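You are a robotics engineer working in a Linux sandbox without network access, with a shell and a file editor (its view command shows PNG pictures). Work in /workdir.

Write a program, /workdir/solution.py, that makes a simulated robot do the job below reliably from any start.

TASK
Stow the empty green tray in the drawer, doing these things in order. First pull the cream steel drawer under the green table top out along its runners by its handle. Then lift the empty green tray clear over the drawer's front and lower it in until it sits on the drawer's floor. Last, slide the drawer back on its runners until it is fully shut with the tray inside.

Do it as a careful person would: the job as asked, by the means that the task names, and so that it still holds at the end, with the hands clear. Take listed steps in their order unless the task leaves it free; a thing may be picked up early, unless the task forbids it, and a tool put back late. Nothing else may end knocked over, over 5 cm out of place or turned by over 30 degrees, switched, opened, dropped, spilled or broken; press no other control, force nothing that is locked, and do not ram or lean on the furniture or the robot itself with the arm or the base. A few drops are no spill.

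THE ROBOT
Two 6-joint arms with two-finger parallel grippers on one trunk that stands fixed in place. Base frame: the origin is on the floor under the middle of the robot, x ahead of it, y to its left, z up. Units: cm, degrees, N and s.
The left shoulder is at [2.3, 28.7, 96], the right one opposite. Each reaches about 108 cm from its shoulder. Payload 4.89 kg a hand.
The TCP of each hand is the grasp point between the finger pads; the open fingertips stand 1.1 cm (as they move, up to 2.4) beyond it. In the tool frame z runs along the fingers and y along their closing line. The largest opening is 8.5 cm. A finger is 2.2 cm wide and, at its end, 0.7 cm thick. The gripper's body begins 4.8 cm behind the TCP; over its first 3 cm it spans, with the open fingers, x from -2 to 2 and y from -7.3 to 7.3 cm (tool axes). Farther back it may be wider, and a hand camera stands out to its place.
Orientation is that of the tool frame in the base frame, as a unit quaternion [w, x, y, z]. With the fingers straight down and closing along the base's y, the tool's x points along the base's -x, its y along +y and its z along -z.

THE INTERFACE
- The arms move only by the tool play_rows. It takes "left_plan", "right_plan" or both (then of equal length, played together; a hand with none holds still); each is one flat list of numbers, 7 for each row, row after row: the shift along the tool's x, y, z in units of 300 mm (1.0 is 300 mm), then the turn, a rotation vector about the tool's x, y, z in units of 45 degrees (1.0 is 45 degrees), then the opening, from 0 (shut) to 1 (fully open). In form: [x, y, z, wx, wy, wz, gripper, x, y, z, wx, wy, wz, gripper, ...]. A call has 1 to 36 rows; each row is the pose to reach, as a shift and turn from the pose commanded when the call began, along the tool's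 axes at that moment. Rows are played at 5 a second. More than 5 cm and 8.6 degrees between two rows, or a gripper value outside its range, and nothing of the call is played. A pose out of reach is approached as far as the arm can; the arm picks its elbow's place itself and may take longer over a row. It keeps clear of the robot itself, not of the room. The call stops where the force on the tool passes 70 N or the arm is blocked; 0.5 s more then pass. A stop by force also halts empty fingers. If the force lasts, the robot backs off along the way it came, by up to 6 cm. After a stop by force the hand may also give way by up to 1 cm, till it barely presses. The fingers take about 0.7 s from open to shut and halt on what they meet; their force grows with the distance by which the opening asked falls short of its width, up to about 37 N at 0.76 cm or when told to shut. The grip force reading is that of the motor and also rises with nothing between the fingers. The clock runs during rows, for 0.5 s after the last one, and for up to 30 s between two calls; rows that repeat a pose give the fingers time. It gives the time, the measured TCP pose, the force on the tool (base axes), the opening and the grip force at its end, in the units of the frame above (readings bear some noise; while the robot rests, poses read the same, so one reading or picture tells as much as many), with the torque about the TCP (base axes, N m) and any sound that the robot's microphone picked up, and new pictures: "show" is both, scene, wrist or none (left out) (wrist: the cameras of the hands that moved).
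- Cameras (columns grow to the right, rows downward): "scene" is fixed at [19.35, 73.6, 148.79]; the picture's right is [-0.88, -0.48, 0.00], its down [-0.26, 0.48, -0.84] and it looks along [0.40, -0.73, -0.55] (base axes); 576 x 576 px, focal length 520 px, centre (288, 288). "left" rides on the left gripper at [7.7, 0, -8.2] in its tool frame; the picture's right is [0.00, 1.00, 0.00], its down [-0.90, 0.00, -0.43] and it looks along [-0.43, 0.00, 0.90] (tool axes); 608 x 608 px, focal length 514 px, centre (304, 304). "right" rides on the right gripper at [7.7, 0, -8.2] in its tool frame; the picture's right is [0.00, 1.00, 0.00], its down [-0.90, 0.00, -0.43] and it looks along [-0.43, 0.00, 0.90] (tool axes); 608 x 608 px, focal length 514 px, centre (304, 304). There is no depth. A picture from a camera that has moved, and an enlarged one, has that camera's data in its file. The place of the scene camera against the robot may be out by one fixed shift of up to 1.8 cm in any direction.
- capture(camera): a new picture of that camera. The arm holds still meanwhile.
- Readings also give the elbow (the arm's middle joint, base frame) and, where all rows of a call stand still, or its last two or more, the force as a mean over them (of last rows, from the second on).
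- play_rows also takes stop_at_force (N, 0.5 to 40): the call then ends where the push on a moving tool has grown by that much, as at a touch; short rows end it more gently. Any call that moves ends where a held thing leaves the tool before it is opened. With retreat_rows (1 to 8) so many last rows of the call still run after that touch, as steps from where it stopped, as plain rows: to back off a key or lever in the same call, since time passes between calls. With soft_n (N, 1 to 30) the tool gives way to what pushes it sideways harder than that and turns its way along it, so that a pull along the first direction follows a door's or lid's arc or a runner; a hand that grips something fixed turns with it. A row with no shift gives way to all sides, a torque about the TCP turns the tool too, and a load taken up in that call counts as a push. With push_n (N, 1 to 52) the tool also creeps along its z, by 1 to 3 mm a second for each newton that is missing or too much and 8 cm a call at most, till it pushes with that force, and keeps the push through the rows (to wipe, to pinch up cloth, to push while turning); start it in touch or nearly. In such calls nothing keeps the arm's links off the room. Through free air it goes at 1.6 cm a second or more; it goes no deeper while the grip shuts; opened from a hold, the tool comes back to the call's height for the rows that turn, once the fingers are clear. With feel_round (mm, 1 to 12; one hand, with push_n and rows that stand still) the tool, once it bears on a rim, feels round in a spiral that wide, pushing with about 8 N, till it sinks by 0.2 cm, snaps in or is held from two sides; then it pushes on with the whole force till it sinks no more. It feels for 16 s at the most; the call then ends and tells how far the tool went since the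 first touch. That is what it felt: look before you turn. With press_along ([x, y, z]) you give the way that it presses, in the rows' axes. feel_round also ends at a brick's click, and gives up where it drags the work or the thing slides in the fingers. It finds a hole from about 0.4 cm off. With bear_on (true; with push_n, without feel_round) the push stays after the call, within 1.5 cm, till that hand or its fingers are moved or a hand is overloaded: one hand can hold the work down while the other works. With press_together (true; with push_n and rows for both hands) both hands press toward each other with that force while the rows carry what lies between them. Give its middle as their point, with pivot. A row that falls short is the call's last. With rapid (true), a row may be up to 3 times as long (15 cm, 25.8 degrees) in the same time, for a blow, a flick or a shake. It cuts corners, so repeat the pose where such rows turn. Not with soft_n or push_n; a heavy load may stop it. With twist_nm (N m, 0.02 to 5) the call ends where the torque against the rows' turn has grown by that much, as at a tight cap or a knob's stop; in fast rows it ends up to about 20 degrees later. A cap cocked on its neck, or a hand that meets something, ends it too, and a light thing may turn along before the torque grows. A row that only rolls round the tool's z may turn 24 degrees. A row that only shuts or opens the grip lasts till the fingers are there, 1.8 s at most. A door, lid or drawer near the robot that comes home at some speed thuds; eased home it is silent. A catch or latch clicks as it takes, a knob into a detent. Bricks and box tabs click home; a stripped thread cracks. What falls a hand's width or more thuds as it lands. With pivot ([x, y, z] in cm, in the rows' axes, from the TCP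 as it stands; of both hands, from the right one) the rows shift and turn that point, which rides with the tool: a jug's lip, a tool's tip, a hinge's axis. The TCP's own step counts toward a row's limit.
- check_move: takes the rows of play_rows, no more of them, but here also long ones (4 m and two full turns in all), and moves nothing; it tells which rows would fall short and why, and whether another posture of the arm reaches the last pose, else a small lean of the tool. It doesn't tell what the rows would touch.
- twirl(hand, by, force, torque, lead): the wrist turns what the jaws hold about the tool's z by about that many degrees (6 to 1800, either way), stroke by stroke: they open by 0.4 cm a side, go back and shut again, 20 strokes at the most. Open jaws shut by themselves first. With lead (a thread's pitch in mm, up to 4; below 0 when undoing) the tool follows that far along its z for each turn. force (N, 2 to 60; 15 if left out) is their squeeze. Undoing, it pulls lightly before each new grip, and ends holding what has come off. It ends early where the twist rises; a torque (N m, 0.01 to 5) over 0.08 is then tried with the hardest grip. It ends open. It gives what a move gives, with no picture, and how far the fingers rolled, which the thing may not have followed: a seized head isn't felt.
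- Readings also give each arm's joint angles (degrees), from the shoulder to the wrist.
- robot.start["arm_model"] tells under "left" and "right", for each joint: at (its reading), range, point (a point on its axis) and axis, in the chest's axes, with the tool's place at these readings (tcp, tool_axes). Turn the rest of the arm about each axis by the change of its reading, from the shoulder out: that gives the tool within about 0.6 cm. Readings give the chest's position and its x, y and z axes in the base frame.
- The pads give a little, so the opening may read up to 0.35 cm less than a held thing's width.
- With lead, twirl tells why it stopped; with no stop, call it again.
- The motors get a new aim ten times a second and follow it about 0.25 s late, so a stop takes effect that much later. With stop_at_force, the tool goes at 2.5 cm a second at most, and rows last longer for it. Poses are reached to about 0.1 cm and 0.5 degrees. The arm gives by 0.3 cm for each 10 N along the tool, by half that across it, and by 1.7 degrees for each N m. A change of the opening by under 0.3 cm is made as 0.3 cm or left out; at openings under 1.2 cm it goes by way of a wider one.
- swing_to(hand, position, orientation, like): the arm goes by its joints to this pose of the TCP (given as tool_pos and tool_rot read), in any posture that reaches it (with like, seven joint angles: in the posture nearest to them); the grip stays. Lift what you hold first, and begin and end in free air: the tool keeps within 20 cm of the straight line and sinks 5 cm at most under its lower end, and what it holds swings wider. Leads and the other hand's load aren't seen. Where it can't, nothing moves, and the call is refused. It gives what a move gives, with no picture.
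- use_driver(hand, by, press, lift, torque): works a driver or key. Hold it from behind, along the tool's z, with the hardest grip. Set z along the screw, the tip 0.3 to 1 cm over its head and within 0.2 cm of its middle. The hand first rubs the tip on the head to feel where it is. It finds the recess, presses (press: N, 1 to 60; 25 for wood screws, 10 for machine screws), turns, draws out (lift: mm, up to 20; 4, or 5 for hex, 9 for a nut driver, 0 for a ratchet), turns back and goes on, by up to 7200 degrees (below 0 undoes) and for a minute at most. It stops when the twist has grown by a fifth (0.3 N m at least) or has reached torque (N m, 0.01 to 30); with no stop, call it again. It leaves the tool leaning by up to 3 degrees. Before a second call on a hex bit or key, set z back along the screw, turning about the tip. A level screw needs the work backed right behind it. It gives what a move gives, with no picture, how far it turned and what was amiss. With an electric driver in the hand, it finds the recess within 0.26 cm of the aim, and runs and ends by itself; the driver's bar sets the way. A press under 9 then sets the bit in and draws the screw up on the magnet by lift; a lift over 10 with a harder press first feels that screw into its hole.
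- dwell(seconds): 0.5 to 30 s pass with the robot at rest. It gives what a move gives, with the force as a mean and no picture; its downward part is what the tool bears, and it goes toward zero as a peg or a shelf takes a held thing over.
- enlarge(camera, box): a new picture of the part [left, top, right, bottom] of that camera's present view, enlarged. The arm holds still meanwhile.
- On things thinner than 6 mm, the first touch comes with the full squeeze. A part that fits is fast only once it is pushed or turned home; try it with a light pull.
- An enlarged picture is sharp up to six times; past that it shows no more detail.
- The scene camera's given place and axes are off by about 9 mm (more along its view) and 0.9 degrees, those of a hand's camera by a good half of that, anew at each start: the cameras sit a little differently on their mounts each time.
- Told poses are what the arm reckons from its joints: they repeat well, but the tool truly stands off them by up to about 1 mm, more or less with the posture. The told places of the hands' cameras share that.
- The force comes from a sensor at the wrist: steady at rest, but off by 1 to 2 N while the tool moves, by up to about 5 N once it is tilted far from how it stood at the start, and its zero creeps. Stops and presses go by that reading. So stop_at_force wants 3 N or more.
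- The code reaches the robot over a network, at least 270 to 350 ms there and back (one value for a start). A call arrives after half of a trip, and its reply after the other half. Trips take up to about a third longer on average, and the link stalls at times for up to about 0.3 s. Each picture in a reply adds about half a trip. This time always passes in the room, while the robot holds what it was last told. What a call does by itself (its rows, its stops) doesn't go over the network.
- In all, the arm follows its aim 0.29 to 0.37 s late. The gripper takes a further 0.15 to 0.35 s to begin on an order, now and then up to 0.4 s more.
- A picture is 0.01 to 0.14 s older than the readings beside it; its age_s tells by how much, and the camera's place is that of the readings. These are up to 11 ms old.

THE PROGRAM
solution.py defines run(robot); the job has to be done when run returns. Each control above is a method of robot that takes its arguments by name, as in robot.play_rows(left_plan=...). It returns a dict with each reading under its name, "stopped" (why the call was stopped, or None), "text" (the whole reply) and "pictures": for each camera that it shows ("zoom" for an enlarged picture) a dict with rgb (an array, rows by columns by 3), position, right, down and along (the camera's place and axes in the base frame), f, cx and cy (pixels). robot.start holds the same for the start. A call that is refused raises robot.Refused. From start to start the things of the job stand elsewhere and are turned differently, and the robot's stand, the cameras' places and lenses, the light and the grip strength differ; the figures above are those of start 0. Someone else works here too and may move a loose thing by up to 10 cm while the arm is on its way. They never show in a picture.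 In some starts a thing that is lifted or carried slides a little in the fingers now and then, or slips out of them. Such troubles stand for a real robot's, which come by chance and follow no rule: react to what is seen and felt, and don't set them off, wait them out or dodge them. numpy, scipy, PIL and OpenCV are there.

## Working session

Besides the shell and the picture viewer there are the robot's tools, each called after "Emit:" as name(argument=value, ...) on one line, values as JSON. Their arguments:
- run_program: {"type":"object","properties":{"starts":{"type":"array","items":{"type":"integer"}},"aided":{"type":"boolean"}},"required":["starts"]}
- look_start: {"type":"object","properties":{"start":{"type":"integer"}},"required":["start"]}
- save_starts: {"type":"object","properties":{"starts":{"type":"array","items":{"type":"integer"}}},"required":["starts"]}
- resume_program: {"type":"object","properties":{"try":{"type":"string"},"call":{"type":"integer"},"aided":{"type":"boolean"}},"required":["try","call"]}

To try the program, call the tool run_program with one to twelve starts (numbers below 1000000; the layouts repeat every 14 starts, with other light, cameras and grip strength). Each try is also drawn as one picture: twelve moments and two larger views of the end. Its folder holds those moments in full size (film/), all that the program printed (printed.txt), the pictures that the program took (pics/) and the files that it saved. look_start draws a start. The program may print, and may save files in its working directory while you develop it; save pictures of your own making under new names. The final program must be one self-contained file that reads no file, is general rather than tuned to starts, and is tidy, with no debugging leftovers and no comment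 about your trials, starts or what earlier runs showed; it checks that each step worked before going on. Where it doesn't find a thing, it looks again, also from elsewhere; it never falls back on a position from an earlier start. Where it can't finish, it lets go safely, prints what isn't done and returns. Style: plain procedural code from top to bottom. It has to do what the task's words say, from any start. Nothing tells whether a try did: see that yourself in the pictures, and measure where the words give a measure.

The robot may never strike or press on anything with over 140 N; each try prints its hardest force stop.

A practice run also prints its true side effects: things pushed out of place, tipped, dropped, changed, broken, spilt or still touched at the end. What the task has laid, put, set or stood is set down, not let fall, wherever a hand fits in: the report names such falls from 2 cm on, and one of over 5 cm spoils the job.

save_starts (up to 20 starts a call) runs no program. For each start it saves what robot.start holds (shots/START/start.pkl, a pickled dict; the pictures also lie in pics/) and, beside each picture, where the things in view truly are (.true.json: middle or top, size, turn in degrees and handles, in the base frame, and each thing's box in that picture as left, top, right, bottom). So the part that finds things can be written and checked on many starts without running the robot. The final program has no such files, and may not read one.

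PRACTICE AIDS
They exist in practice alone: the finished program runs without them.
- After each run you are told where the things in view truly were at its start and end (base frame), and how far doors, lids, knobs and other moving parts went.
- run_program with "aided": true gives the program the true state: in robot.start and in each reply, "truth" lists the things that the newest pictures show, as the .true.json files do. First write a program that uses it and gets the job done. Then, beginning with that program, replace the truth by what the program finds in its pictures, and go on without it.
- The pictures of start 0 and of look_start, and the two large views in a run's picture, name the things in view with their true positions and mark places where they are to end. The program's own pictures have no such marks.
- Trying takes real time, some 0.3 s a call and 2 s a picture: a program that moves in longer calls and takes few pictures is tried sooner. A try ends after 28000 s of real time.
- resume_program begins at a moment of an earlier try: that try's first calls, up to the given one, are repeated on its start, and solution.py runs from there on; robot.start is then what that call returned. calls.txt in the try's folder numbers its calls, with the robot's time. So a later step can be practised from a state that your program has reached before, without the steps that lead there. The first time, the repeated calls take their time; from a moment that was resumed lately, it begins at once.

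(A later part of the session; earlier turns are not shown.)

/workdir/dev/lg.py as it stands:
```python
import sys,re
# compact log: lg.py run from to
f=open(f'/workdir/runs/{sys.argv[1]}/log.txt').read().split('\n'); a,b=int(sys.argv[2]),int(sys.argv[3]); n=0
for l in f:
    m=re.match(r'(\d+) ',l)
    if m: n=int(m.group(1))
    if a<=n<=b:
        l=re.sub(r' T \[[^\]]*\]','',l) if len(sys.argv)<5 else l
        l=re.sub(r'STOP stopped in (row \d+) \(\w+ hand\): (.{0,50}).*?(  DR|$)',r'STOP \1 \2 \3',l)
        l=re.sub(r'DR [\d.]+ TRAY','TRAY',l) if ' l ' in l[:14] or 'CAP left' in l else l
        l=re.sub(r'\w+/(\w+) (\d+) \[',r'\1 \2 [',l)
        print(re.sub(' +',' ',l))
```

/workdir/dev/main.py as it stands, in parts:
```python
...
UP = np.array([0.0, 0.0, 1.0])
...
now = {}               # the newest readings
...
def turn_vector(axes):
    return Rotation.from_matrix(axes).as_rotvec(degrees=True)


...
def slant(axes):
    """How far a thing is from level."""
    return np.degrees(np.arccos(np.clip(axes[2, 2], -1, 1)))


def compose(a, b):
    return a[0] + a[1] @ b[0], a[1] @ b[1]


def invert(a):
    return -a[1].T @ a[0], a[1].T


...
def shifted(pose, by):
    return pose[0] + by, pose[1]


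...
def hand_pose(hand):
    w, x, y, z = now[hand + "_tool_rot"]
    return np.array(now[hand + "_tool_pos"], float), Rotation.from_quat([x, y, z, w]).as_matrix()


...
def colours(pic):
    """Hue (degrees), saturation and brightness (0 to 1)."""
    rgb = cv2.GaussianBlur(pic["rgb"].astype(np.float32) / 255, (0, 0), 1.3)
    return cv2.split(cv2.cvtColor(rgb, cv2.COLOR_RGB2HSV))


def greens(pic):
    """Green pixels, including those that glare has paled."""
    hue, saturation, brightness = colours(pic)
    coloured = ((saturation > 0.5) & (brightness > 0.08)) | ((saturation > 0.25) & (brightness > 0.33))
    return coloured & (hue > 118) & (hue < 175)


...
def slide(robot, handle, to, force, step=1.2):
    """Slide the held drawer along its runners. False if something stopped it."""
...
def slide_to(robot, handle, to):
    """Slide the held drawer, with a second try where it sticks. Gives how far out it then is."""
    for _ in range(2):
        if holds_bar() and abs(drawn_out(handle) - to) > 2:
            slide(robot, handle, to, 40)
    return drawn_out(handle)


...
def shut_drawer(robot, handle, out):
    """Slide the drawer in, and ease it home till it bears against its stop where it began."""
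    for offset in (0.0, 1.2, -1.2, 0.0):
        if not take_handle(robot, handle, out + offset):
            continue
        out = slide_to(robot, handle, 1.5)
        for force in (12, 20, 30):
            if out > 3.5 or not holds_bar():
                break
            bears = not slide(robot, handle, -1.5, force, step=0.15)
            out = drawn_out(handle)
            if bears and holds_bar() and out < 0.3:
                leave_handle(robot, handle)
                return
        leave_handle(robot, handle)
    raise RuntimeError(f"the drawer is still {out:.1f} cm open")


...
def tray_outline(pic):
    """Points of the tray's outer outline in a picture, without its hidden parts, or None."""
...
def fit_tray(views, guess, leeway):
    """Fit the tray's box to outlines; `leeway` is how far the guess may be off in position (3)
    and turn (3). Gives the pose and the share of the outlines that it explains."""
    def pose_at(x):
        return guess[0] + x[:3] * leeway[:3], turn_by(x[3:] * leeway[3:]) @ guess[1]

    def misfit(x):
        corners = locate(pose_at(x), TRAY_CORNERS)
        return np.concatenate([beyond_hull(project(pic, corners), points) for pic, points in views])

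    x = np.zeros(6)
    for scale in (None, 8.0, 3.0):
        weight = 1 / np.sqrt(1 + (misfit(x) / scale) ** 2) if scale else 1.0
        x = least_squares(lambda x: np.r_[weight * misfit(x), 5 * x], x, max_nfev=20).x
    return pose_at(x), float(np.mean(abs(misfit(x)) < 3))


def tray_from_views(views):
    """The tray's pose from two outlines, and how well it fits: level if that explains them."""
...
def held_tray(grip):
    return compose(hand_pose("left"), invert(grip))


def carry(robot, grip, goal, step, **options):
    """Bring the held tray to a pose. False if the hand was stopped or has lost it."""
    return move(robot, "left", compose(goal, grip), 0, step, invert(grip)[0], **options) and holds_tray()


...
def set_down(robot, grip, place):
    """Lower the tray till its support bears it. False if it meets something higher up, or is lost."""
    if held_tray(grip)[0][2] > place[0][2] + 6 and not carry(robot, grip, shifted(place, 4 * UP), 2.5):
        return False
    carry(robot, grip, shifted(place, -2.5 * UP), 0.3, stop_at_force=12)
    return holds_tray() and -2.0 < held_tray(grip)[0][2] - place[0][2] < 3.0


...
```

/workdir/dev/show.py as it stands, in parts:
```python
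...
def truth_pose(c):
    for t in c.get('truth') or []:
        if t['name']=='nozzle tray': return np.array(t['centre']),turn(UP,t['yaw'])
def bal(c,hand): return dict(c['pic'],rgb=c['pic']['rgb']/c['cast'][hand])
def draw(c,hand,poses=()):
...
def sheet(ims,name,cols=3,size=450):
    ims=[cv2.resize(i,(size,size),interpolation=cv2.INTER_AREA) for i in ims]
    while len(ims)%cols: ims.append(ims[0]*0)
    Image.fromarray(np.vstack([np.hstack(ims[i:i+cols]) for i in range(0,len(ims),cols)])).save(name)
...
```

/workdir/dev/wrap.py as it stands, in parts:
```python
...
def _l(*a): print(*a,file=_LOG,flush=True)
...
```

Emit:
run_program(starts=[14,3,22,23,24,26,27,29], aided=true)

```text
start 14: the program ran to its end; ended at 154 s after 56 calls; force stops 0; side effects: none; picture: runs/009_start14/film.png
truly, at the start (base frame, cm): moulding table tool drawer middle [90.5, -21.0, 64.9], slid to 0.0 (shut 0.0, open 36.0); nozzle tray middle [92.1, 22.8, 82.2], turned 62.0 degrees; scrap housing middle [88.0, -27.1, 82.2], turned -90.0 degrees
truly, at the end (base frame, cm): moulding table tool drawer middle [90.5, -21.0, 64.9], slid to 0.0 (shut 0.0, open 36.0); nozzle tray middle [93.0, -21.5, 63.7], turned 90.0 degrees; scrap housing middle [88.0, -13.1, 82.2], turned -90.0 degrees; scrap housing middle [88.0, -27.1, 82.2], turned -90.0 degrees; scrap tray middle [92.0, -20.0, 83.0], turned -90.0 degrees; scrap housing middle [96.0, -13.1, 82.2], turned -90.0 degrees; scrap housing middle [96.0, -27.1, 82.2], turned -90.0 degrees
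truly, parts that move: moulding table tool drawer slides from 0 (shut) to 360 (open) mm: 0 at the start, 0 to 343.9 on the way, 0 at the end
Done: the tray is in the drawer and the drawer is shut.

start 3: the program ran to its end; ended at 157 s after 56 calls; force stops 0; side effects: none; picture: runs/009_start3/film.png
truly, at the start (base frame, cm): moulding table tool drawer middle [100.5, -26.0, 64.9], slid to 0.0 (shut 0.0, open 36.0); nozzle tray middle [103.5, 14.4, 82.2], turned 38.0 degrees
truly, at the end (base frame, cm): moulding table tool drawer middle [100.5, -26.0, 64.9], slid to 0.0 (shut 0.0, open 36.0); nozzle tray middle [102.5, -27.0, 63.7], turned 0.0 degrees; scrap housing middle [98.0, -18.1, 82.2], turned -90.0 degrees; scrap housing middle [98.0, -32.1, 82.2], turned -90.0 degrees; scrap tray middle [102.0, -25.0, 83.0], turned -90.0 degrees; scrap housing middle [106.0, -18.1, 82.2], turned -90.0 degrees; scrap housing middle [106.0, -32.1, 82.2], turned -90.0 degrees
truly, parts that move: moulding table tool drawer slides from 0 (shut) to 360 (open) mm: 0 at the start, 0 to 341.7 on the way, 0 at the end
Done: the tray is in the drawer and the drawer is shut.

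start 22: the program ran to its end; ended at 155 s after 56 calls; force stops 0; side effects: none; picture: runs/009_start22/film.png
truly, at the start (base frame, cm): moulding table tool drawer middle [95.5, -26.0, 64.9], slid to 0.0 (shut 0.0, open 36.0); nozzle tray middle [98.1, 17.8, 82.2], turned 45.0 degrees; scrap housing middle [93.0, -32.1, 82.2], turned -90.0 degrees
truly, at the end (base frame, cm): moulding table tool drawer middle [95.5, -26.0, 64.9], slid to 0.0 (shut 0.0, open 36.0); nozzle tray middle [98.0, -25.6, 63.7], turned 90.0 degrees; scrap housing middle [93.0, -18.1, 82.2], turned -90.0 degrees; scrap housing middle [93.0, -32.1, 82.2], turned -90.0 degrees; scrap tray middle [97.0, -25.0, 83.0], turned -90.0 degrees; scrap housing middle [101.0, -18.1, 82.2], turned -90.0 degrees; scrap housing middle [101.0, -32.1, 82.2], turned -90.0 degrees
truly, parts that move: moulding table tool drawer slides from 0 (shut) to 360 (open) mm: 0 at the start, 0 to 347 on the way, 0 at the end
Done: the tray is in the drawer and the drawer is shut.

start 23: the program ran to its end; ended at 156 s after 56 calls; force stops 0; side effects: none; picture: runs/009_start23/film.png
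truly, at the start (base frame, cm): moulding table tool drawer middle [100.5, -21.0, 64.9], slid to 0.0 (shut 0.0, open 36.0); nozzle tray middle [100.3, 16.6, 82.2], turned -37.0 degrees
truly, at the end (base frame, cm): moulding table tool drawer middle [100.5, -21.0, 64.9], slid to 0.0 (shut 0.0, open 36.0); nozzle tray middle [102.4, -20.0, 63.7], turned 0.0 degrees; scrap housing middle [98.0, -13.1, 82.2], turned -90.0 degrees; scrap housing middle [98.0, -27.1, 82.2], turned -90.0 degrees; scrap tray middle [102.0, -20.0, 83.0], turned -90.0 degrees; scrap housing middle [106.0, -13.1, 82.2], turned -90.0 degrees; scrap housing middle [106.0, -27.1, 82.2], turned -90.0 degrees
truly, parts that move: moulding table tool drawer slides from 0 (shut) to 360 (open) mm: 0 at the start, 0 to 342.4 on the way, 0 at the end
Done: the tray is in the drawer and the drawer is shut.

start 24: the program ran to its end; ended at 156 s after 56 calls; force stops 0; side effects: none; picture: runs/009_start24/film.png
truly, at the start (base frame, cm): moulding table tool drawer middle [100.5, -26.0, 64.9], slid to 0.0 (shut 0.0, open 36.0); nozzle tray middle [97.6, 16.8, 82.2], turned -115.0 degrees
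truly, at the end (base frame, cm): moulding table tool drawer middle [100.5, -26.0, 64.9], slid to 0.0 (shut 0.0, open 36.0); nozzle tray middle [102.7, -26.4, 63.7], turned -90.0 degrees; scrap housing middle [98.0, -18.1, 82.2], turned -90.0 degrees; scrap housing middle [98.0, -32.1, 82.2], turned -90.0 degrees; scrap tray middle [102.0, -25.0, 83.0], turned -90.0 degrees; scrap housing middle [106.0, -18.1, 82.2], turned -90.0 degrees; scrap housing middle [106.0, -32.1, 82.2], turned -90.0 degrees
truly, parts that move: moulding table tool drawer slides from 0 (shut) to 360 (open) mm: 0 at the start, 0 to 345.1 on the way, 0 at the end
Done: the tray is in the drawer and the drawer is shut.

start 26: the program ran to its end; ended at 183 s after 69 calls; force stops 0; side effects: none; picture: runs/009_start26/film.png
truly, at the start (base frame, cm): moulding table tool drawer middle [95.5, -21.0, 64.9], slid to 0.0 (shut 0.0, open 36.0); nozzle tray middle [98.3, 19.4, 82.2], turned -116.0 degrees; scrap housing middle [93.0, -13.1, 82.2], turned -90.0 degrees
truly, at the end (base frame, cm): moulding table tool drawer middle [95.5, -21.0, 64.9], slid to 0.0 (shut 0.0, open 36.0); nozzle tray middle [97.5, -21.6, 63.7], turned 180.0 degrees; scrap housing middle [93.0, -13.1, 82.2], turned -90.0 degrees; scrap housing middle [93.0, -27.1, 82.2], turned -90.0 degrees; scrap tray middle [97.0, -20.0, 83.0], turned -90.0 degrees; scrap housing middle [101.0, -13.1, 82.2], turned -90.0 degrees; scrap housing middle [101.0, -27.1, 82.2], turned -90.0 degrees
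truly, parts that move: moulding table tool drawer slides from 0 (shut) to 360 (open) mm: 0 at the start, 0 to 342.3 on the way, 0 at the end
Done: the tray is in the drawer and the drawer is shut.

start 27: the program ran to its end; ended at 161 s after 56 calls; force stops 0; side effects: none; picture: runs/009_start27/film.png
truly, at the start (base frame, cm): moulding table tool drawer middle [95.5, -26.0, 64.9], slid to 0.0 (shut 0.0, open 36.0); nozzle tray middle [96.3, 15.3, 82.2], turned 82.0 degrees; scrap housing middle [93.0, -32.1, 82.2], turned -90.0 degrees
truly, at the end (base frame, cm): moulding table tool drawer middle [95.5, -26.0, 64.9], slid to 0.0 (shut 0.0, open 36.0); nozzle tray middle [97.8, -26.9, 63.7], turned 90.0 degrees; scrap housing middle [93.0, -18.1, 82.2], turned -90.0 degrees; scrap housing middle [93.0, -32.1, 82.2], turned -90.0 degrees; scrap tray middle [97.0, -25.0, 83.0], turned -90.0 degrees; scrap housing middle [101.0, -18.1, 82.2], turned -90.0 degrees; scrap housing middle [101.0, -32.1, 82.2], turned -90.0 degrees
truly, parts that move: moulding table tool drawer slides from 0 (shut) to 360 (open) mm: 0 at the start, 0 to 343 on the way, 0 at the end
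Done: the tray is in the drawer and the drawer is shut.

start 29: the program ran to its end; ended at 188 s after 72 calls; force stops 0; side effects: none; picture: runs/009_start29/film.png
truly, at the start (base frame, cm): moulding table tool drawer middle [90.5, -21.0, 64.9], slid to 0.0 (shut 0.0, open 36.0); nozzle tray middle [87.4, 22.8, 82.2], turned -80.0 degrees; scrap housing middle [88.0, -27.1, 82.2], turned -90.0 degrees
truly, at the end (base frame, cm): moulding table tool drawer middle [90.5, -21.0, 64.9], slid to 0.0 (shut 0.0, open 36.0); nozzle tray middle [88.4, -21.2, 63.7], turned -90.0 degrees; scrap housing middle [88.0, -13.1, 82.2], turned -90.0 degrees; scrap housing middle [88.0, -27.1, 82.2], turned -90.0 degrees; scrap tray middle [92.0, -20.0, 83.0], turned -90.0 degrees; scrap housing middle [96.0, -13.1, 82.2], turned -90.0 degrees; scrap housing middle [96.0, -27.1, 82.2], turned -90.0 degrees
truly, parts that move: moulding table tool drawer slides from 0 (shut) to 360 (open) mm: 0 at the start, 0 to 346 on the way, 0 at the end
Done: the tray is in the drawer and the drawer is shut.
```

```bash
cd /workdir; python dev/sm.py 009
```

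```text
3 Fmax 21 felt 34.24; out 34.10; share 0.77; out 34.20 | ok
14 Fmax 26 felt 34.54; out 34.30; share 0.78; out 34.40 | ok
22 Fmax 10 felt 34.82; out 34.10; share 0.74; out 34.10 | ok
23 Fmax 20 felt 34.31; out 33.90; share 0.88; share 0.77; out 33.90 | ok
24 Fmax 16 felt 34.51; out 34.20; share 0.8; out 34.30 | ok
26 Fmax 19 felt 34.32; out 34.10; share 0.87; moved?; take_tray-; share 0.84; out 34.10; 66:snd | ok
27 Fmax 17 felt 34.44; out 33.90; share 0.83; out 33.90 | ok
29 Fmax 11 felt 34.52; out 34.10; share 0.78; 35:SLIP [53.4, -21.0, 63.8] y-90.0 t0; 35:snd; set_down-; out 34.10 | ok
```

```bash
cd /workdir; python dev/lg.py 009_start26 64 67 | cut -c1-260; python dev/lg.py 009_start29 29 53 | grep -v -e set_fingers -e leave_tray | cut -c1-230; grep -h "CAP left look_down" runs/009_start22/log.txt runs/009_start3/log.txt| cut -c1-30; cd dev; python show.py 009_start22:41:l 009_start22:43:l 009_start22:34:r 009_start3:41:l 009_start3:43:l 009_start3:20:r
```

```text
64 155s r set_fingers 7 [37.97, -20.1, 67.56] F [0.1, 1.3, 0.1] w 1.22 31.8 
 -> take_handle True
65 169s r slide 28 [69.98, -20.11, 67.26] F [-19.3, -1.2, 0.0] w 1.22 31.3 DR 2.18 TRAY [95.3, -21.6, 63.7] y180.0 t0
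66 174s r slide 24 [72.19, -20.08, 67.28] F [-4.6, 0.4, -0.1] w 1.15 32.0 STOP row 18 the force on the tool changed by as much as was as DR -0.0 TRAY [97.5, -21.6, 63.7] y180.0 t0
67 177s r set_fingers 7 [72.19, -20.08, 67.28] F [-2.6, 0.5, -0.8] w 4.32 0.1 DR 0.0 TRAY [97.5, -21.6, 63.7] y180.0 t0
29 75s l take_tray 16 [94.38, 23.99, 83.95] F [0.7, 0.1, -0.2] w 6.51 0.1 
30 CAP left tray_still_there TRAY [87.4, 22.8, 82.2] y-80.0 t0
 -> tray_still_there <[87.7 22.81 82.76] [ 0. 0. 102.2]>
 -> take_tray True
32 82s l carry 7 [92.9, 24.01, 93.55] F [0.2, 0.3, -1.8] w 1.68 30.0 TRAY [85.8, 22.8, 91.8] y-80.0 t0
33 86s l carry 16 [60.73, -20.88, 93.49] F [-0.1, 0.4, -1.8] w 1.68 29.8 TRAY [53.5, -20.8, 91.2] y-90.0 t0
34 CAP right seen_grip DR 34.59 TRAY [53.5, -20.8, 91.2] y-90.0 t0
 -> seen_grip <[-0. -7.08 1.25] [180. -0. 0.]>
35 88s l carry 10 [60.96, -20.87, 77.88] F [0.5, 0.2, 0.3] w 0.0 15.2 STOP row 7 the held thing left the tool; the commanded pose i TRAY [53.4, -21.0, 63.8] y-90.0 t0
 -> set_down False
39 98s l look_down 10 [53.11, -11.3, 95.56] F [0.4, 0.0, -0.2] w 8.51 0.1 
40 CAP left look_down TRAY [53.4, -21.0, 63.7] y-90.0 t0
41 100s l look_down 4 [43.21, -19.68, 95.52] F [-0.2, 0.5, 0.1] w 8.51 0.2 
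42 CAP left look_down TRAY [53.4, -21.0, 63.7] y-90.0 t0
 -> tray_from_views (<[ 53.37 -21. 64.11] [ 0. 0. 89.7]>, 1.00)
 -> plan_tray (<[-0. -7.08 1.25] [ 0. 180. 0.]>, <[-0. -7.08 1.25] [ 0. 180. 0.]>, <[ 53.88 -20.96 64.26] [ 0. 0. 90.1]>)
43 107s l take_tray 23 [60.46, -21.01, 93.22] F [-0.3, -0.2, 0.3] w 6.51 0.0 
44 109s l take_tray 6 [60.43, -21.05, 75.55] F [0.4, 0.3, 0.3] w 6.51 0.1 
45 CAP left tray_still_there TRAY [53.4, -21.0, 63.7] y-90.0 t0
 -> tray_still_there <[ 53.51 -20.81 64.26] [ 0. 0. 89.9]>
46 111s l take_tray 3 [60.6, -20.8, 71.51] F [0.1, 0.3, 0.1] w 6.51 0.0 
47 116s l take_tray 16 [60.61, -20.83, 65.5] F [0.4, 0.6, 0.1] w 6.51 0.0 
48 CAP left tray_still_there TRAY [53.4, -21.0, 63.7] y-90.0 t0
 -> tray_still_there <[ 53.58 -18.95 64.26] [ 0. 0. 89.8]>
 -> take_tray True
50 121s l carry 3 [60.6, -20.83, 68.93] F [0.0, 0.6, -2.1] w 1.68 30.3 TRAY [53.5, -21.1, 64.6] y-90.0 t2
51 122s l carry 1 [60.92, -20.99, 69.03] F [-0.3, 0.7, -2.0] w 1.68 29.7 TRAY [53.8, -21.2, 64.7] y-90.0 t1
52 125s l carry 21 [60.99, -21.01, 67.9] F [0.5, -0.6, -0.4] w 1.68 29.6 STOP row 8 the force on the tool changed by as much as was as TRAY [53.8, -21.3, 63.8] y-90.0 t0
 -> set_down True
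22 CAP left look_down  DR 34.6
24 CAP left look_down  DR 34.6
41 CAP left look_down  DR 34.6
43 CAP left look_down  DR 34.6
22 CAP left look_down  DR 34.1
24 CAP left look_down  DR 34.1
41 CAP left look_down  DR 34.1
43 CAP left look_down  DR 34.1
```

View /tmp/sheet.png

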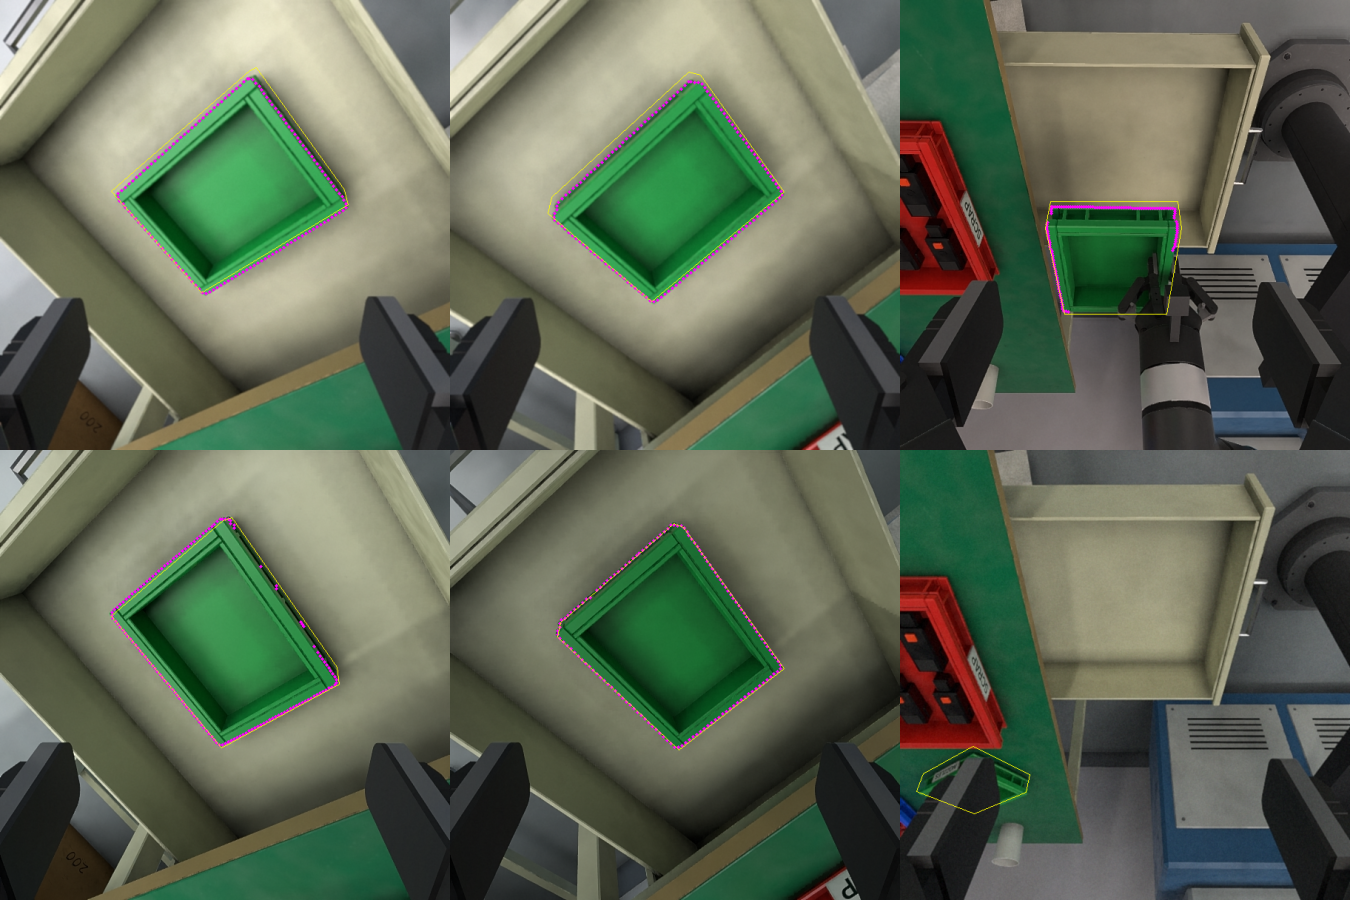

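```bash
cd /workdir; grep "^66 " runs/009_start26/log.txt | cut -c150-700;  grep "^35 " runs/009_start29/log.txt | cut -c150-700; python dev/lg.py 009_start29 11 15 | cut -c1-200; grep -h -e locate_bar -e "open_drawer (" runs/00[789]*/log.txt | paste - - | sed 's/ \+/ /g' | cut -c1-140
```

```text
 force on the tool changed by as much as was asked; the commanded pose now  heard: thud  DR -0.0 TRAY [97.5, -21.6, 63.7] y180.0 t0
g left the tool; the commanded pose is now the measured one heard: thud  DR 34.59 TRAY [53.4, -21.0, 63.8] y-90.0 t0
11 21s r take_handle 26 [61.91, -13.26, 73.09] F [0.5, -0.6, -0.3] w 4.32 0.1 
12 23s r take_handle 4 [64.6, -16.87, 70.53] F [0.6, 0.0, -0.1] w 4.32 0.0 
13 27s r take_handle 13 [66.96, -20.39, 68.11] F [0.8, 0.0, -0.1] w 4.32 0.1 
14 30s r set_fingers 7 [66.75, -20.38, 67.91] F [-2.3, 1.9, 0.1] w 1.2 29.9 
 -> take_handle True
15 44s r slide 30 [32.37, -20.42, 68.22] F [9.6, -4.5, 2.7] w 1.2 29.5 DR 34.59 TRAY [87.4, 22.8, 82.2] y-80.0 t0
 -> locate_bar <[ 67.65 -26.14 67.03] [0. 0. 0.1]>	 -> open_drawer (<[ 67.64 -26.16 67.02] [-0. 0. -0.]>, 34.49)
 -> locate_bar <[ 77.28 -21.32 66.74] [0. 0. 0.9]>	 -> open_drawer (<[ 77.61 -21.33 67.04] [0. 0. 0.1]>, 34.65)
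 -> locate_bar <[ 67.4 -20.84 66.66] [ 0. 0. -0.2]>	 -> open_drawer (<[ 67.67 -20.81 66.9 ] [0. 0. 0.]>, 34.50)
 -> locate_bar <[ 67.45 -20.98 66.99] [ 0. 0. -0.4]>	 -> open_drawer (<[ 67.55 -20.92 67.04] [-0. 0. -0.]>, 34.60)
 -> locate_bar <[ 72.45 -25.76 67.14] [ 0. 0. -0.1]>	 -> open_drawer (<[ 72.4 -25.71 67.1 ] [0. 0. 0.]>, 34.45)
 -> locate_bar <[ 72.29 -15.62 67.24] [ 0. 0. -0.7]>	 -> open_drawer (<[ 72.27 -15.58 67.21] [0. 0. 0.]>, 34.51)
 -> locate_bar <[ 77.2 -21.31 66.77] [0. 0. 1.]>	 -> open_drawer (<[ 77.52 -21.31 67.1 ] [0. 0. 0.1]>, 34.62)
 -> locate_bar <[ 77.13 -21.45 66.75] [ 0. 0. -0.]>	 -> open_drawer (<[ 77.42 -21.38 67.06] [0. 0. 0.1]>, 34.63)
 -> locate_bar <[ 72.56 -21.17 67.1 ] [0. 0. 0.]>	 -> open_drawer (<[ 72.49 -21.15 67.04] [0. 0. 0.]>, 34.58)
 -> locate_bar <[ 77.75 -25.66 67.37] [ 0. 0. -0.1]>	 -> open_drawer (<[ 77.49 -25.6 67. ] [-0. 0. -0.]>, 34.28)
 -> locate_bar <[ 67.47 -20.85 66.6 ] [ 0. 0. -0.2]>	 -> open_drawer (<[ 67.75 -20.8 66.81] [0. 0. 0.]>, 34.54)
 -> locate_bar <[ 72.59 -25.7 66.73] [ 0. 0. -0.4]>	 -> open_drawer (<[ 72.72 -25.66 66.83] [0. 0. 0.]>, 34.82)
 -> locate_bar <[ 77.38 -20.64 67.17] [0. 0. 0.3]>	 -> open_drawer (<[ 77.29 -20.7 67.1 ] [0. 0. 0.1]>, 34.31)
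 -> locate_bar <[ 77.4 -25.71 67.44] [ 0. 0. -0.5]>	 -> open_drawer (<[ 77.24 -25.67 67.3 ] [0. 0. 0.]>, 34.51)
 -> locate_bar <[ 72.57 -20.69 67.09] [ 0. 0. -0.6]>	 -> open_drawer (<[ 72.46 -20.65 67. ] [0. 0. 0.1]>, 34.32)
 -> locate_bar <[ 72.73 -26.37 66.95] [ 0. 0. -0.6]>	 -> open_drawer (<[ 72.62 -26.34 66.89] [0. 0. 0.1]>, 34.44)
 -> locate_bar <[ 67.4 -20.97 67.67] [ 0. 0. -0.3]>	 -> open_drawer (<[ 67.14 -20.95 67.51] [0. 0. 0.1]>, 34.52)
 -> locate_bar <[ 77.72 -25.69 67.36] [ 0. 0. -0.4]>	 -> open_drawer (<[ 77.42 -25.67 67.05] [0. 0. 0.]>, 34.24)
```

```bash
cd /workdir/dev; python - <<'E'
s=open('main.py').read()
s=s.replace("out = slide_to(robot, handle, 1.5)","out = slide_to(robot, handle, 1.0)").replace("slide(robot, handle, -1.5, force, step=0.15)","slide(robot, handle, -1.0, force, step=0.07)")
s=s.replace("place[0][2] + 6 and not carry(robot, grip, shifted(place, 4 * UP), 2.5)","place[0][2] + 6 and not carry(robot, grip, shifted(place, 5.5 * UP), 2.5)")
s=s.replace("-2.0 < held_tray(grip)[0][2] - place[0][2] < 3.0","-2.0 < held_tray(grip)[0][2] - place[0][2] < 4.2")
open('main.py','w').write(s)
E
cat > t5.py <<'E'
import pickle,glob,sys,time,numpy as np,cv2,main
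from main import *
from show import *
np.set_printoptions(precision=2,suppress=True)
def pairs(pat):
    for r in sorted(glob.glob(f'../runs/{pat}_*')):
        caps=[]
        for l in open(r+'/log.txt'):
            if 'CAP left look_down' in l: caps.append(int(l.split()[0]))
            if '-> tray_from_views' in l: yield r,[pickle.load(open(f'{r}/c{n:03d}.pkl','rb')) for n in caps[-2:]],caps[-2:]
def mk(lo,vlo,slo):
    def tg(pic):
        h,s,v=colours(pic)
        return (((s>slo)&(v>vlo))|((s>0.25)&(v>0.33)))&(h>lo)&(h<138+6*s)
    return tg
if __name__=='__main__':
  for cfg in ((118,.08,.5),(100,.05,.45),(90,.04,.4)):
    main.tray_greens=mk(*cfg); R=[]; t=time.time()
    for r,cs,n in pairs('009'):
        v=[(bal(c,'left'),tray_outline(bal(c,'left'))) for c in cs]; T=truth_pose(cs[0])
        (m,A),sh=tray_from_views(v); R.append([*(m-T[0]),slant(A),sh])
    R=np.array(R); print(cfg,'mean',R.mean(0),'maxabs',abs(R).max(0),np.sort(R[:,4])[:9],round(time.time()-t))
E
python t5.py
```

```text
(118, 0.08, 0.5) mean [ 0.22  0.01 -0.1   0.    0.87] maxabs [1.   0.53 0.79 0.   1.  ] [0.74 0.77 0.77 0.78 0.78 0.8  0.83 0.84 0.87] 16
(100, 0.05, 0.45) mean [ 0.21  0.03 -0.01  0.    0.89] maxabs [1.   0.61 0.94 0.   1.  ] [0.77 0.78 0.78 0.8  0.83 0.87 0.88 0.88 0.9 ] 11
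(90, 0.04, 0.4) mean [ 0.2   0.03 -0.01  0.    0.88] maxabs [1.   0.66 0.93 0.   1.  ] [0.76 0.77 0.78 0.78 0.82 0.83 0.87 0.87 0.89] 13
```

```bash
cd /workdir/dev; python - <<'E'
s=open('main.py').read()
s=s.replace('''    coloured = ((saturation > 0.5) & (brightness > 0.08)) | ((saturation > 0.25) & (brightness > 0.33))
    return coloured & (hue > 118) & (hue < 175)''','''    coloured = ((saturation > 0.47) & (brightness > 0.06)) | ((saturation > 0.25) & (brightness > 0.33))
    return coloured & (hue > 105) & (hue < 175)''')
s=s.replace("np.mean(abs(misfit(x)) < 3))","np.mean(np.exp(-(misfit(x) / 6) ** 2)))")
s=s.replace("Gives the pose and the share of the outlines that it explains.","Gives the pose and how much of the outlines it explains (0 to 1).")
open('main.py','w').write(s)
open('drop.py','w').write('''
# ======== drop experiment ========
_play=play; _drops=[0]
def play(robot,hand,poses,opening,**o):
    if hand=='left' and opening==0 and _drops[0]<1 and np.linalg.norm((poses[-1][0]-poses[0][0])[:2])>30:
        _drops[0]+=1
        f=DROP_LO+(DROP_HI-DROP_LO)*((abs(now['left_joint angles'][0])*7.31+now['left_tool_pos'][0]*3.7)%1)
        k=max(2,int(round(f*len(poses)))); origin=invert(hand_pose(hand)); plan=[]
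        for i,pose in enumerate(poses[:k+2]):
            sh,ax=compose(origin,pose); plan+=[*(sh/30),*(turn_vector(ax)/45),0 if i<k-1 else 2.4/8.5]
        now.update(robot.play_rows(left_plan=[float(v) for v in plan]))
        _play(robot,hand,[hand_pose(hand)]*7,0)
        _l('DROP %.2f'%f,robot.tr)
        now['stopped']='drop'; return False
    return _play(robot,hand,poses,opening,**o)
DROP_LO,DROP_HI=0.25,0.7
''')
E
cd ..; cat dev/main.py dev/wrap.py dev/drop.py > solution.py; cd dev; python - <<'E'
from t5 import *
R=[]
for r,cs,n in pairs('009'):
    v=[(bal(c,'left'),tray_outline(bal(c,'left'))) for c in cs]; T=truth_pose(cs[0])
    (m,A),sh=tray_from_views(v); R.append([*(m-T[0]),slant(A),sh])
R=np.array(R); print(abs(R).max(0),np.sort(R[:,4]))
E
```

```text
[1.   0.6  0.91 0.   0.97] [0.87 0.88 0.9  0.9  0.9  0.9  0.91 0.91 0.91 0.91 0.92 0.93 0.93 0.94
 0.94 0.96 0.96 0.97]
```

Emit:
run_program(starts=[14,15,16,17,18,19,20,21,22,23,25,26], aided=true)

```text
start 14: the program ran to its end; ended at 188 s after 72 calls; force stops 0; side effects: none; picture: runs/010_start14/film.png
truly, at the start (base frame, cm): moulding table tool drawer middle [90.5, -21.0, 64.9], slid to 0.0 (shut 0.0, open 36.0); nozzle tray middle [92.1, 22.8, 82.2], turned 62.0 degrees; scrap housing middle [88.0, -27.1, 82.2], turned -90.0 degrees
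truly, at the end (base frame, cm): moulding table tool drawer middle [90.5, -21.0, 64.9], slid to 0.0 (shut 0.0, open 36.0); nozzle tray middle [92.8, -21.6, 63.7], turned 90.0 degrees; scrap housing middle [88.0, -13.1, 82.2], turned -90.0 degrees; scrap housing middle [88.0, -27.1, 82.2], turned -90.0 degrees; scrap tray middle [92.0, -20.0, 83.0], turned -90.0 degrees; scrap housing middle [96.0, -13.1, 82.2], turned -90.0 degrees; scrap housing middle [96.0, -27.1, 82.2], turned -90.0 degrees
truly, parts that move: moulding table tool drawer slides from 0 (shut) to 360 (open) mm: 0 at the start, 0 to 343.3 on the way, 0 at the end
Done: the tray is in the drawer and the drawer is shut.

start 15: the program ran to its end; ended at 195 s after 70 calls; force stops 0; side effects: none; picture: runs/010_start15/film.png
truly, at the start (base frame, cm): moulding table tool drawer middle [90.5, -21.0, 64.9], slid to 0.0 (shut 0.0, open 36.0); nozzle tray middle [87.4, 22.8, 82.2], turned -80.0 degrees; scrap housing middle [88.0, -27.1, 82.2], turned -90.0 degrees
truly, at the end (base frame, cm): moulding table tool drawer middle [90.5, -21.0, 64.9], slid to 0.0 (shut 0.0, open 36.0); nozzle tray middle [91.6, -23.0, 63.7], turned 180.0 degrees; scrap housing middle [88.0, -13.1, 82.2], turned -90.0 degrees; scrap housing middle [88.0, -27.1, 82.2], turned -90.0 degrees; scrap tray middle [92.0, -20.0, 83.0], turned -90.0 degrees; scrap housing middle [96.0, -13.1, 82.2], turned -90.0 degrees; scrap housing middle [96.0, -27.1, 82.2], turned -90.0 degrees
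truly, parts that move: moulding table tool drawer slides from 0 (shut) to 360 (open) mm: 0 at the start, 0 to 344.8 on the way, 0 at the end
Done: the tray is in the drawer and the drawer is shut.

start 16: the program ran to its end; ended at 134 s after 59 calls; force stops 0; side effects: nozzle tray was dropped, not set down; picture: runs/010_start16/film.png
truly, at the start (base frame, cm): moulding table tool drawer middle [100.5, -21.0, 64.9], slid to 0.0 (shut 0.0, open 36.0); nozzle tray middle [102.9, 22.2, 82.2], turned -118.0 degrees
truly, at the end (base frame, cm): moulding table tool drawer middle [66.2, -21.0, 64.9], slid to 34.3 (shut 0.0, open 36.0); nozzle tray middle [79.9, 30.7, 2.2], turned -89.0 degrees; moulding table tool drawer top [67.7, -21.0, 61.5], turned -90.0 degrees
truly, parts that move: moulding table tool drawer slides from 0 (shut) to 360 (open) mm: 0 at the start, 0 to 343 on the way, 343 at the end
Not done: set the tray in it, shut the drawer (the tray lies on the floor, out of reach).

start 17: the program ran to its end; ended at 234 s after 87 calls; force stops 0; side effects: none; picture: runs/010_start17/film.png
truly, at the start (base frame, cm): moulding table tool drawer middle [100.5, -26.0, 64.9], slid to 0.0 (shut 0.0, open 36.0); nozzle tray middle [103.5, 14.4, 82.2], turned 38.0 degrees
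truly, at the end (base frame, cm): moulding table tool drawer middle [100.5, -26.0, 64.9], slid to 0.0 (shut 0.0, open 36.0); nozzle tray middle [102.3, -27.4, 63.7], turned 0.0 degrees; scrap housing middle [98.0, -18.1, 82.2], turned -90.0 degrees; scrap housing middle [98.0, -32.1, 82.2], turned -90.0 degrees; scrap tray middle [102.0, -25.0, 83.0], turned -90.0 degrees; scrap housing middle [106.0, -18.1, 82.2], turned -90.0 degrees; scrap housing middle [106.0, -32.1, 82.2], turned -90.0 degrees
truly, parts that move: moulding table tool drawer slides from 0 (shut) to 360 (open) mm: 0 at the start, 0 to 347.5 on the way, 0 at the end
Done: the tray is in the drawer and the drawer is shut.

start 18: the program ran to its end; ended at 371 s after 159 calls; force stops 0; side effects: nozzle tray was dropped, not set down; picture: runs/010_start18/film.png
truly, at the start (base frame, cm): moulding table tool drawer middle [95.5, -26.0, 64.9], slid to 0.0 (shut 0.0, open 36.0); nozzle tray middle [96.2, 15.0, 82.2], turned -121.0 degrees
truly, at the end (base frame, cm): moulding table tool drawer middle [61.1, -26.0, 64.9], slid to 34.47 (shut 0.0, open 36.0); nozzle tray middle [63.6, -26.2, 63.7], turned 0.0 degrees; moulding table tool drawer top [62.5, -26.0, 61.5], turned -90.0 degrees; scrap housing middle [93.0, -18.1, 82.2], turned -90.0 degrees; scrap housing middle [93.0, -32.1, 82.2], turned -90.0 degrees; scrap tray middle [97.0, -25.0, 83.0], turned -90.0 degrees; scrap housing middle [101.0, -18.1, 82.2], turned -90.0 degrees; scrap housing middle [101.0, -32.1, 82.2], turned -90.0 degrees
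truly, parts that move: moulding table tool drawer slides from 0 (shut) to 360 (open) mm: 0 at the start, 0 to 344.7 on the way, 344.7 at the end
Not done: set the tray in it, shut the drawer (the tray could not be set in the drawer).

start 19: the program ran to its end; ended at 116 s after 50 calls; force stops 0; side effects: nozzle tray was dropped, not set down; picture: runs/010_start19/film.png
truly, at the start (base frame, cm): moulding table tool drawer middle [95.5, -16.0, 64.9], slid to 0.0 (shut 0.0, open 36.0); nozzle tray middle [96.1, 25.0, 82.2], turned 144.0 degrees; scrap housing middle [93.0, -22.1, 82.2], turned -90.0 degrees; scrap tray middle [97.0, -15.0, 83.0], turned -90.0 degrees; scrap housing middle [93.0, -8.1, 82.2], turned -90.0 degrees; scrap housing middle [101.0, -22.1, 82.2], turned -90.0 degrees
truly, at the end (base frame, cm): moulding table tool drawer middle [61.0, -16.0, 64.9], slid to 34.55 (shut 0.0, open 36.0); moulding table tool drawer top [62.5, -16.0, 61.5], turned -90.0 degrees; pellet cup middle [97.0, 55.3, 85.0], turned 90.0 degrees
truly, parts that move: moulding table tool drawer slides from 0 (shut) to 360 (open) mm: 0 at the start, 0 to 345.5 on the way, 345.5 at the end
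Not done: set the tray in it, shut the drawer (the tray was not found).

start 20: the program ran to its end; ended at 98 s after 42 calls; force stops 0; side effects: nozzle tray was dropped, not set down; picture: runs/010_start20/film.png
truly, at the start (base frame, cm): moulding table tool drawer middle [100.5, -21.0, 64.9], slid to 0.0 (shut 0.0, open 36.0); nozzle tray middle [97.9, 17.8, 82.2], turned 11.0 degrees; scrap housing middle [98.0, -27.1, 82.2], turned -90.0 degrees
truly, at the end (base frame, cm): moulding table tool drawer middle [66.0, -21.0, 64.9], slid to 34.56 (shut 0.0, open 36.0); nozzle tray middle [72.3, -23.3, 69.5], turned -73.0 degrees; moulding table tool drawer top [67.5, -21.0, 61.5], turned -90.0 degrees; scrap housing middle [98.0, -27.1, 82.2], turned -90.0 degrees; scrap housing middle [98.0, -13.1, 82.2], turned -90.0 degrees; scrap tray middle [102.0, -20.0, 83.0], turned -90.0 degrees
truly, parts that move: moulding table tool drawer slides from 0 (shut) to 360 (open) mm: 0 at the start, 0 to 345.6 on the way, 345.6 at the end
Not done: set the tray in it, shut the drawer (the tray lies where the hand cannot take it).

start 21: the program ran to its end; ended at 196 s after 73 calls; force stops 0; side effects: none; picture: runs/010_start21/film.png
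truly, at the start (base frame, cm): moulding table tool drawer middle [95.5, -21.0, 64.9], slid to 0.0 (shut 0.0, open 36.0); nozzle tray middle [94.2, 15.9, 82.2], turned -155.0 degrees
truly, at the end (base frame, cm): moulding table tool drawer middle [95.5, -21.0, 64.9], slid to 0.0 (shut 0.0, open 36.0); nozzle tray middle [95.6, -23.3, 63.7], turned -180.0 degrees; scrap housing middle [93.0, -13.1, 82.2], turned -90.0 degrees; scrap housing middle [93.0, -27.1, 82.2], turned -90.0 degrees; scrap tray middle [97.0, -20.0, 83.0], turned -90.0 degrees; scrap housing middle [101.0, -13.1, 82.2], turned -90.0 degrees; scrap housing middle [101.0, -27.1, 82.2], turned -90.0 degrees
truly, parts that move: moulding table tool drawer slides from 0 (shut) to 360 (open) mm: 0 at the start, 0 to 345.3 on the way, 0 at the end
Done: the tray is in the drawer and the drawer is shut.

start 22: the program ran to its end; ended at 119 s after 50 calls; force stops 0; side effects: nozzle tray was dropped, not set down; picture: runs/010_start22/film.png
truly, at the start (base frame, cm): moulding table tool drawer middle [95.5, -26.0, 64.9], slid to 0.0 (shut 0.0, open 36.0); nozzle tray middle [98.1, 17.8, 82.2], turned 45.0 degrees; scrap housing middle [93.0, -32.1, 82.2], turned -90.0 degrees
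truly, at the end (base frame, cm): moulding table tool drawer middle [60.8, -26.0, 64.9], slid to 34.7 (shut 0.0, open 36.0); nozzle tray middle [23.0, 42.5, 2.2], turned -3.0 degrees; moulding table tool drawer top [62.3, -26.0, 61.5], turned -90.0 degrees; pellet cup middle [100.8, 40.0, 85.0], turned 90.0 degrees
truly, parts that move: moulding table tool drawer slides from 0 (shut) to 360 (open) mm: 0 at the start, 0 to 347 on the way, 347 at the end
Not done: set the tray in it, shut the drawer (the tray was not found).

start 23: the program ran to its end; ended at 285 s after 116 calls; force stops 0; side effects: none; picture: runs/010_start23/film.png
truly, at the start (base frame, cm): moulding table tool drawer middle [100.5, -21.0, 64.9], slid to 0.0 (shut 0.0, open 36.0); nozzle tray middle [100.3, 16.6, 82.2], turned -37.0 degrees
truly, at the end (base frame, cm): moulding table tool drawer middle [100.5, -21.0, 64.9], slid to 0.0 (shut 0.0, open 36.0); nozzle tray middle [100.4, -22.9, 63.7], turned 0.0 degrees; scrap housing middle [98.0, -13.1, 82.2], turned -90.0 degrees; scrap housing middle [98.0, -27.1, 82.2], turned -90.0 degrees; scrap tray middle [102.0, -20.0, 83.0], turned -90.0 degrees; scrap housing middle [106.0, -13.1, 82.2], turned -90.0 degrees; scrap housing middle [106.0, -27.1, 82.2], turned -90.0 degrees
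truly, parts that move: moulding table tool drawer slides from 0 (shut) to 360 (open) mm: 0 at the start, 0 to 341.7 on the way, 0 at the end
Done: the tray is in the drawer and the drawer is shut.

start 25: the program ran to its end; ended at 366 s after 165 calls; force stops 0; side effects: nozzle tray was dropped, not set down; picture: runs/010_start25/film.png
truly, at the start (base frame, cm): moulding table tool drawer middle [90.5, -26.0, 64.9], slid to 0.0 (shut 0.0, open 36.0); nozzle tray middle [87.9, 11.7, 82.2], turned 52.0 degrees; scrap housing middle [88.0, -32.1, 82.2], turned -90.0 degrees; scrap housing middle [96.0, -32.1, 82.2], turned -90.0 degrees; scrap tray middle [92.0, -25.0, 83.0], turned -90.0 degrees
truly, at the end (base frame, cm): 
truly, parts that move: moulding table tool drawer slides from 0 (shut) to 360 (open) mm: 0 at the start, 0 to 347.6 on the way, 347.6 at the end
Not done: set the tray in it, shut the drawer (the tray could not be set in the drawer).

start 26: the program ran to its end; ended at 222 s after 88 calls; force stops 0; side effects: none; picture: runs/010_start26/film.png
truly, at the start (base frame, cm): moulding table tool drawer middle [95.5, -21.0, 64.9], slid to 0.0 (shut 0.0, open 36.0); nozzle tray middle [98.3, 19.4, 82.2], turned -116.0 degrees; scrap housing middle [93.0, -13.1, 82.2], turned -90.0 degrees
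truly, at the end (base frame, cm): moulding table tool drawer middle [95.5, -21.0, 64.9], slid to 0.0 (shut 0.0, open 36.0); nozzle tray middle [96.1, -22.7, 63.7], turned -90.0 degrees; scrap housing middle [93.0, -13.1, 82.2], turned -90.0 degrees; scrap housing middle [93.0, -27.1, 82.2], turned -90.0 degrees; scrap tray middle [97.0, -20.0, 83.0], turned -90.0 degrees; scrap housing middle [101.0, -13.1, 82.2], turned -90.0 degrees; scrap housing middle [101.0, -27.1, 82.2], turned -90.0 degrees
truly, parts that move: moulding table tool drawer slides from 0 (shut) to 360 (open) mm: 0 at the start, 0 to 342.3 on the way, 0 at the end
Done: the tray is in the drawer and the drawer is shut.
```

```bash
cd /workdir; python dev/sm.py 010 | sed -E 's/felt [0-9.]+; //; s/out [0-9.]+;? ?//g; s/DR [0-9.]+//' | cut -c1-420
```

```text
14 Fmax 26 33:SLIP [90.8, 23.1, 82.2] y65.0 t0; 33:snd; DROP 0.64   TRAY [90.8, 23.1, 82.2] y65.0 t0; | ok
15 Fmax 18 share 0.86; DROP 0.68   TRAY [56.3, -16.8, 63.7] y-145.0 t0; | ok
16 Fmax 17 moved?; take_tray-; 49:snd; DROP 0.68   TRAY [79.9, 30.7, 2.2] y-89.0 t0 | Not done: set the tray in it, shut the drawer (the tray lies on the floor, out of reach).
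17 Fmax 14 share 0.77; moved?; take_tray-; share 0.74; 46:SLIP [104.6, 5.6, 82.2] y11.0 t0; 46:snd; DROP 0.69   TRAY [104.6, 5.6, 82.2] y11.0 t0; share 0.78; share 0.87; | ok
18 Fmax 17 DROP 0.63   TRAY [63.6, -26.2, 63.7] y0.0 t180; 47:touch stow_tray/take_tray; take_tray-; 58:touch stow_tray/take_tray; take_tray-; 69:touch stow_tray/take_tray; take_tray-; 80:touch stow_tray/take_tray; take_tray-; 91:touch stow_tray/take_tray; take_tray-; 102:touch stow_tray/take_tray; take_tray-; 113:touch stow_tray/take_tray; take_tray-; 124:touch stow_tray/take_tray; take_tray-; 135:touch stow_tray/ta
19 Fmax 11 34:snd; DROP 0.47   TRAY [29.2, 33.8, 2.2] y144.0 t0 | Not done: set the tray in it, shut the drawer (the tray was not found).
20 Fmax 16 share 0.89; DROP 0.57   TRAY [72.3, -23.3, 69.5] y-73.0 t90; share 0.85 | Not done: set the tray in it, shut the drawer (the tray lies where the hand cannot take it).
21 Fmax 12 share 0.89; DROP 0.45   TRAY [68.8, -2.9, 78.5] y-174.0 t26; | ok
22 Fmax 9 34:snd; DROP 0.52   TRAY [23.0, 42.5, 2.2] y-3.0 t0 | Not done: set the tray in it, shut the drawer (the tray was not found).
23 Fmax 20 share 0.87; 29:touch stow_tray/take_tray; take_tray-; share 0.89; 43:SLIP [97.7, 11.1, 82.2] y-36.0 t0; DROP 0.37   TRAY [72.7, -4.5, 77.9] y1.0 t22; 79:SLIP [67.0, -22.7, 63.8] y0.0 t1; 79:snd; set_down-; share 0.86; share 0.86; | ok
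25 Fmax 13 share 0.88; DROP 0.62   TRAY [51.4, -21.0, 63.7] y121.0 t180; share 0.85; 48:touch stow_tray/take_tray; take_tray-; share 0.85; 60:touch stow_tray/take_tray; take_tray-; share 0.85; 71:touch stow_tray/take_tray; take_tray-; share 0.85; 83:touch stow_tray/take_tray; take_tray-; share 0.85; 95:touch stow_tray/take_tray; take_tray-; share 0.86; 106:touch stow_tray/take_tray; take_tray-; share 0.84; 117:touch 
26 Fmax 20 32:SLIP [98.0, 19.5, 82.3] y-116.0 t0; 47:SLIP [92.5, 15.1, 82.3] y-105.0 t0; 47:snd; DROP 0.70   TRAY [92.5, 15.1, 82.2] y-105.0 t0; | ok
```

```bash
cd /workdir/dev; cat > t6.py <<'E'
from t5 import *
ims=[]
for r,cs,n in pairs('010'):
    tr=[t for t in cs[0]['truth'] if t['name']=='nozzle tray']
    s=int(r.split('start')[1])
    if not tr: continue
    if (tr[0]['tilt']>5 and n[0]<46) or (s==23 and tr[0]['tilt']>5) or (s==17 and n[0]<25):
        v=[(bal(c,'left'),tray_outline(bal(c,'left'))) for c in cs]
        P,sh=tray_from_views(v); print(s,n,tr[0]['centre'],tr[0]['tilt'],P[0],round(slant(P[1])),round(sh,2))
        ims+=[draw(c,'left',[(P,(255,255,0))]) for c in cs]
sheet(ims[:12],'/tmp/sheet.png',4,380)
E
python t6.py
```

```text
17 [22, 24] [103.5, 14.4, 82.2] 0 [103.47  14.62  81.25] 0 0.77
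18 [40, 42] [63.6, -26.2, 63.7] 180 [ 63.76 -26.59  63.6 ] 0 0.95
20 [40, 42] [72.3, -23.3, 69.5] 90 [ 72.16 -23.44  68.55] 88 0.85
21 [38, 40] [68.8, -2.9, 78.5] 26 [68.6  -2.67 78.69] 25 0.95
23 [65, 67] [72.7, -4.5, 77.9] 22 [73.38 -4.68 77.21] 23 0.91
25 [40, 42] [51.4, -21.0, 63.7] 180 [ 51.95 -20.8   61.92] 0 0.85
```

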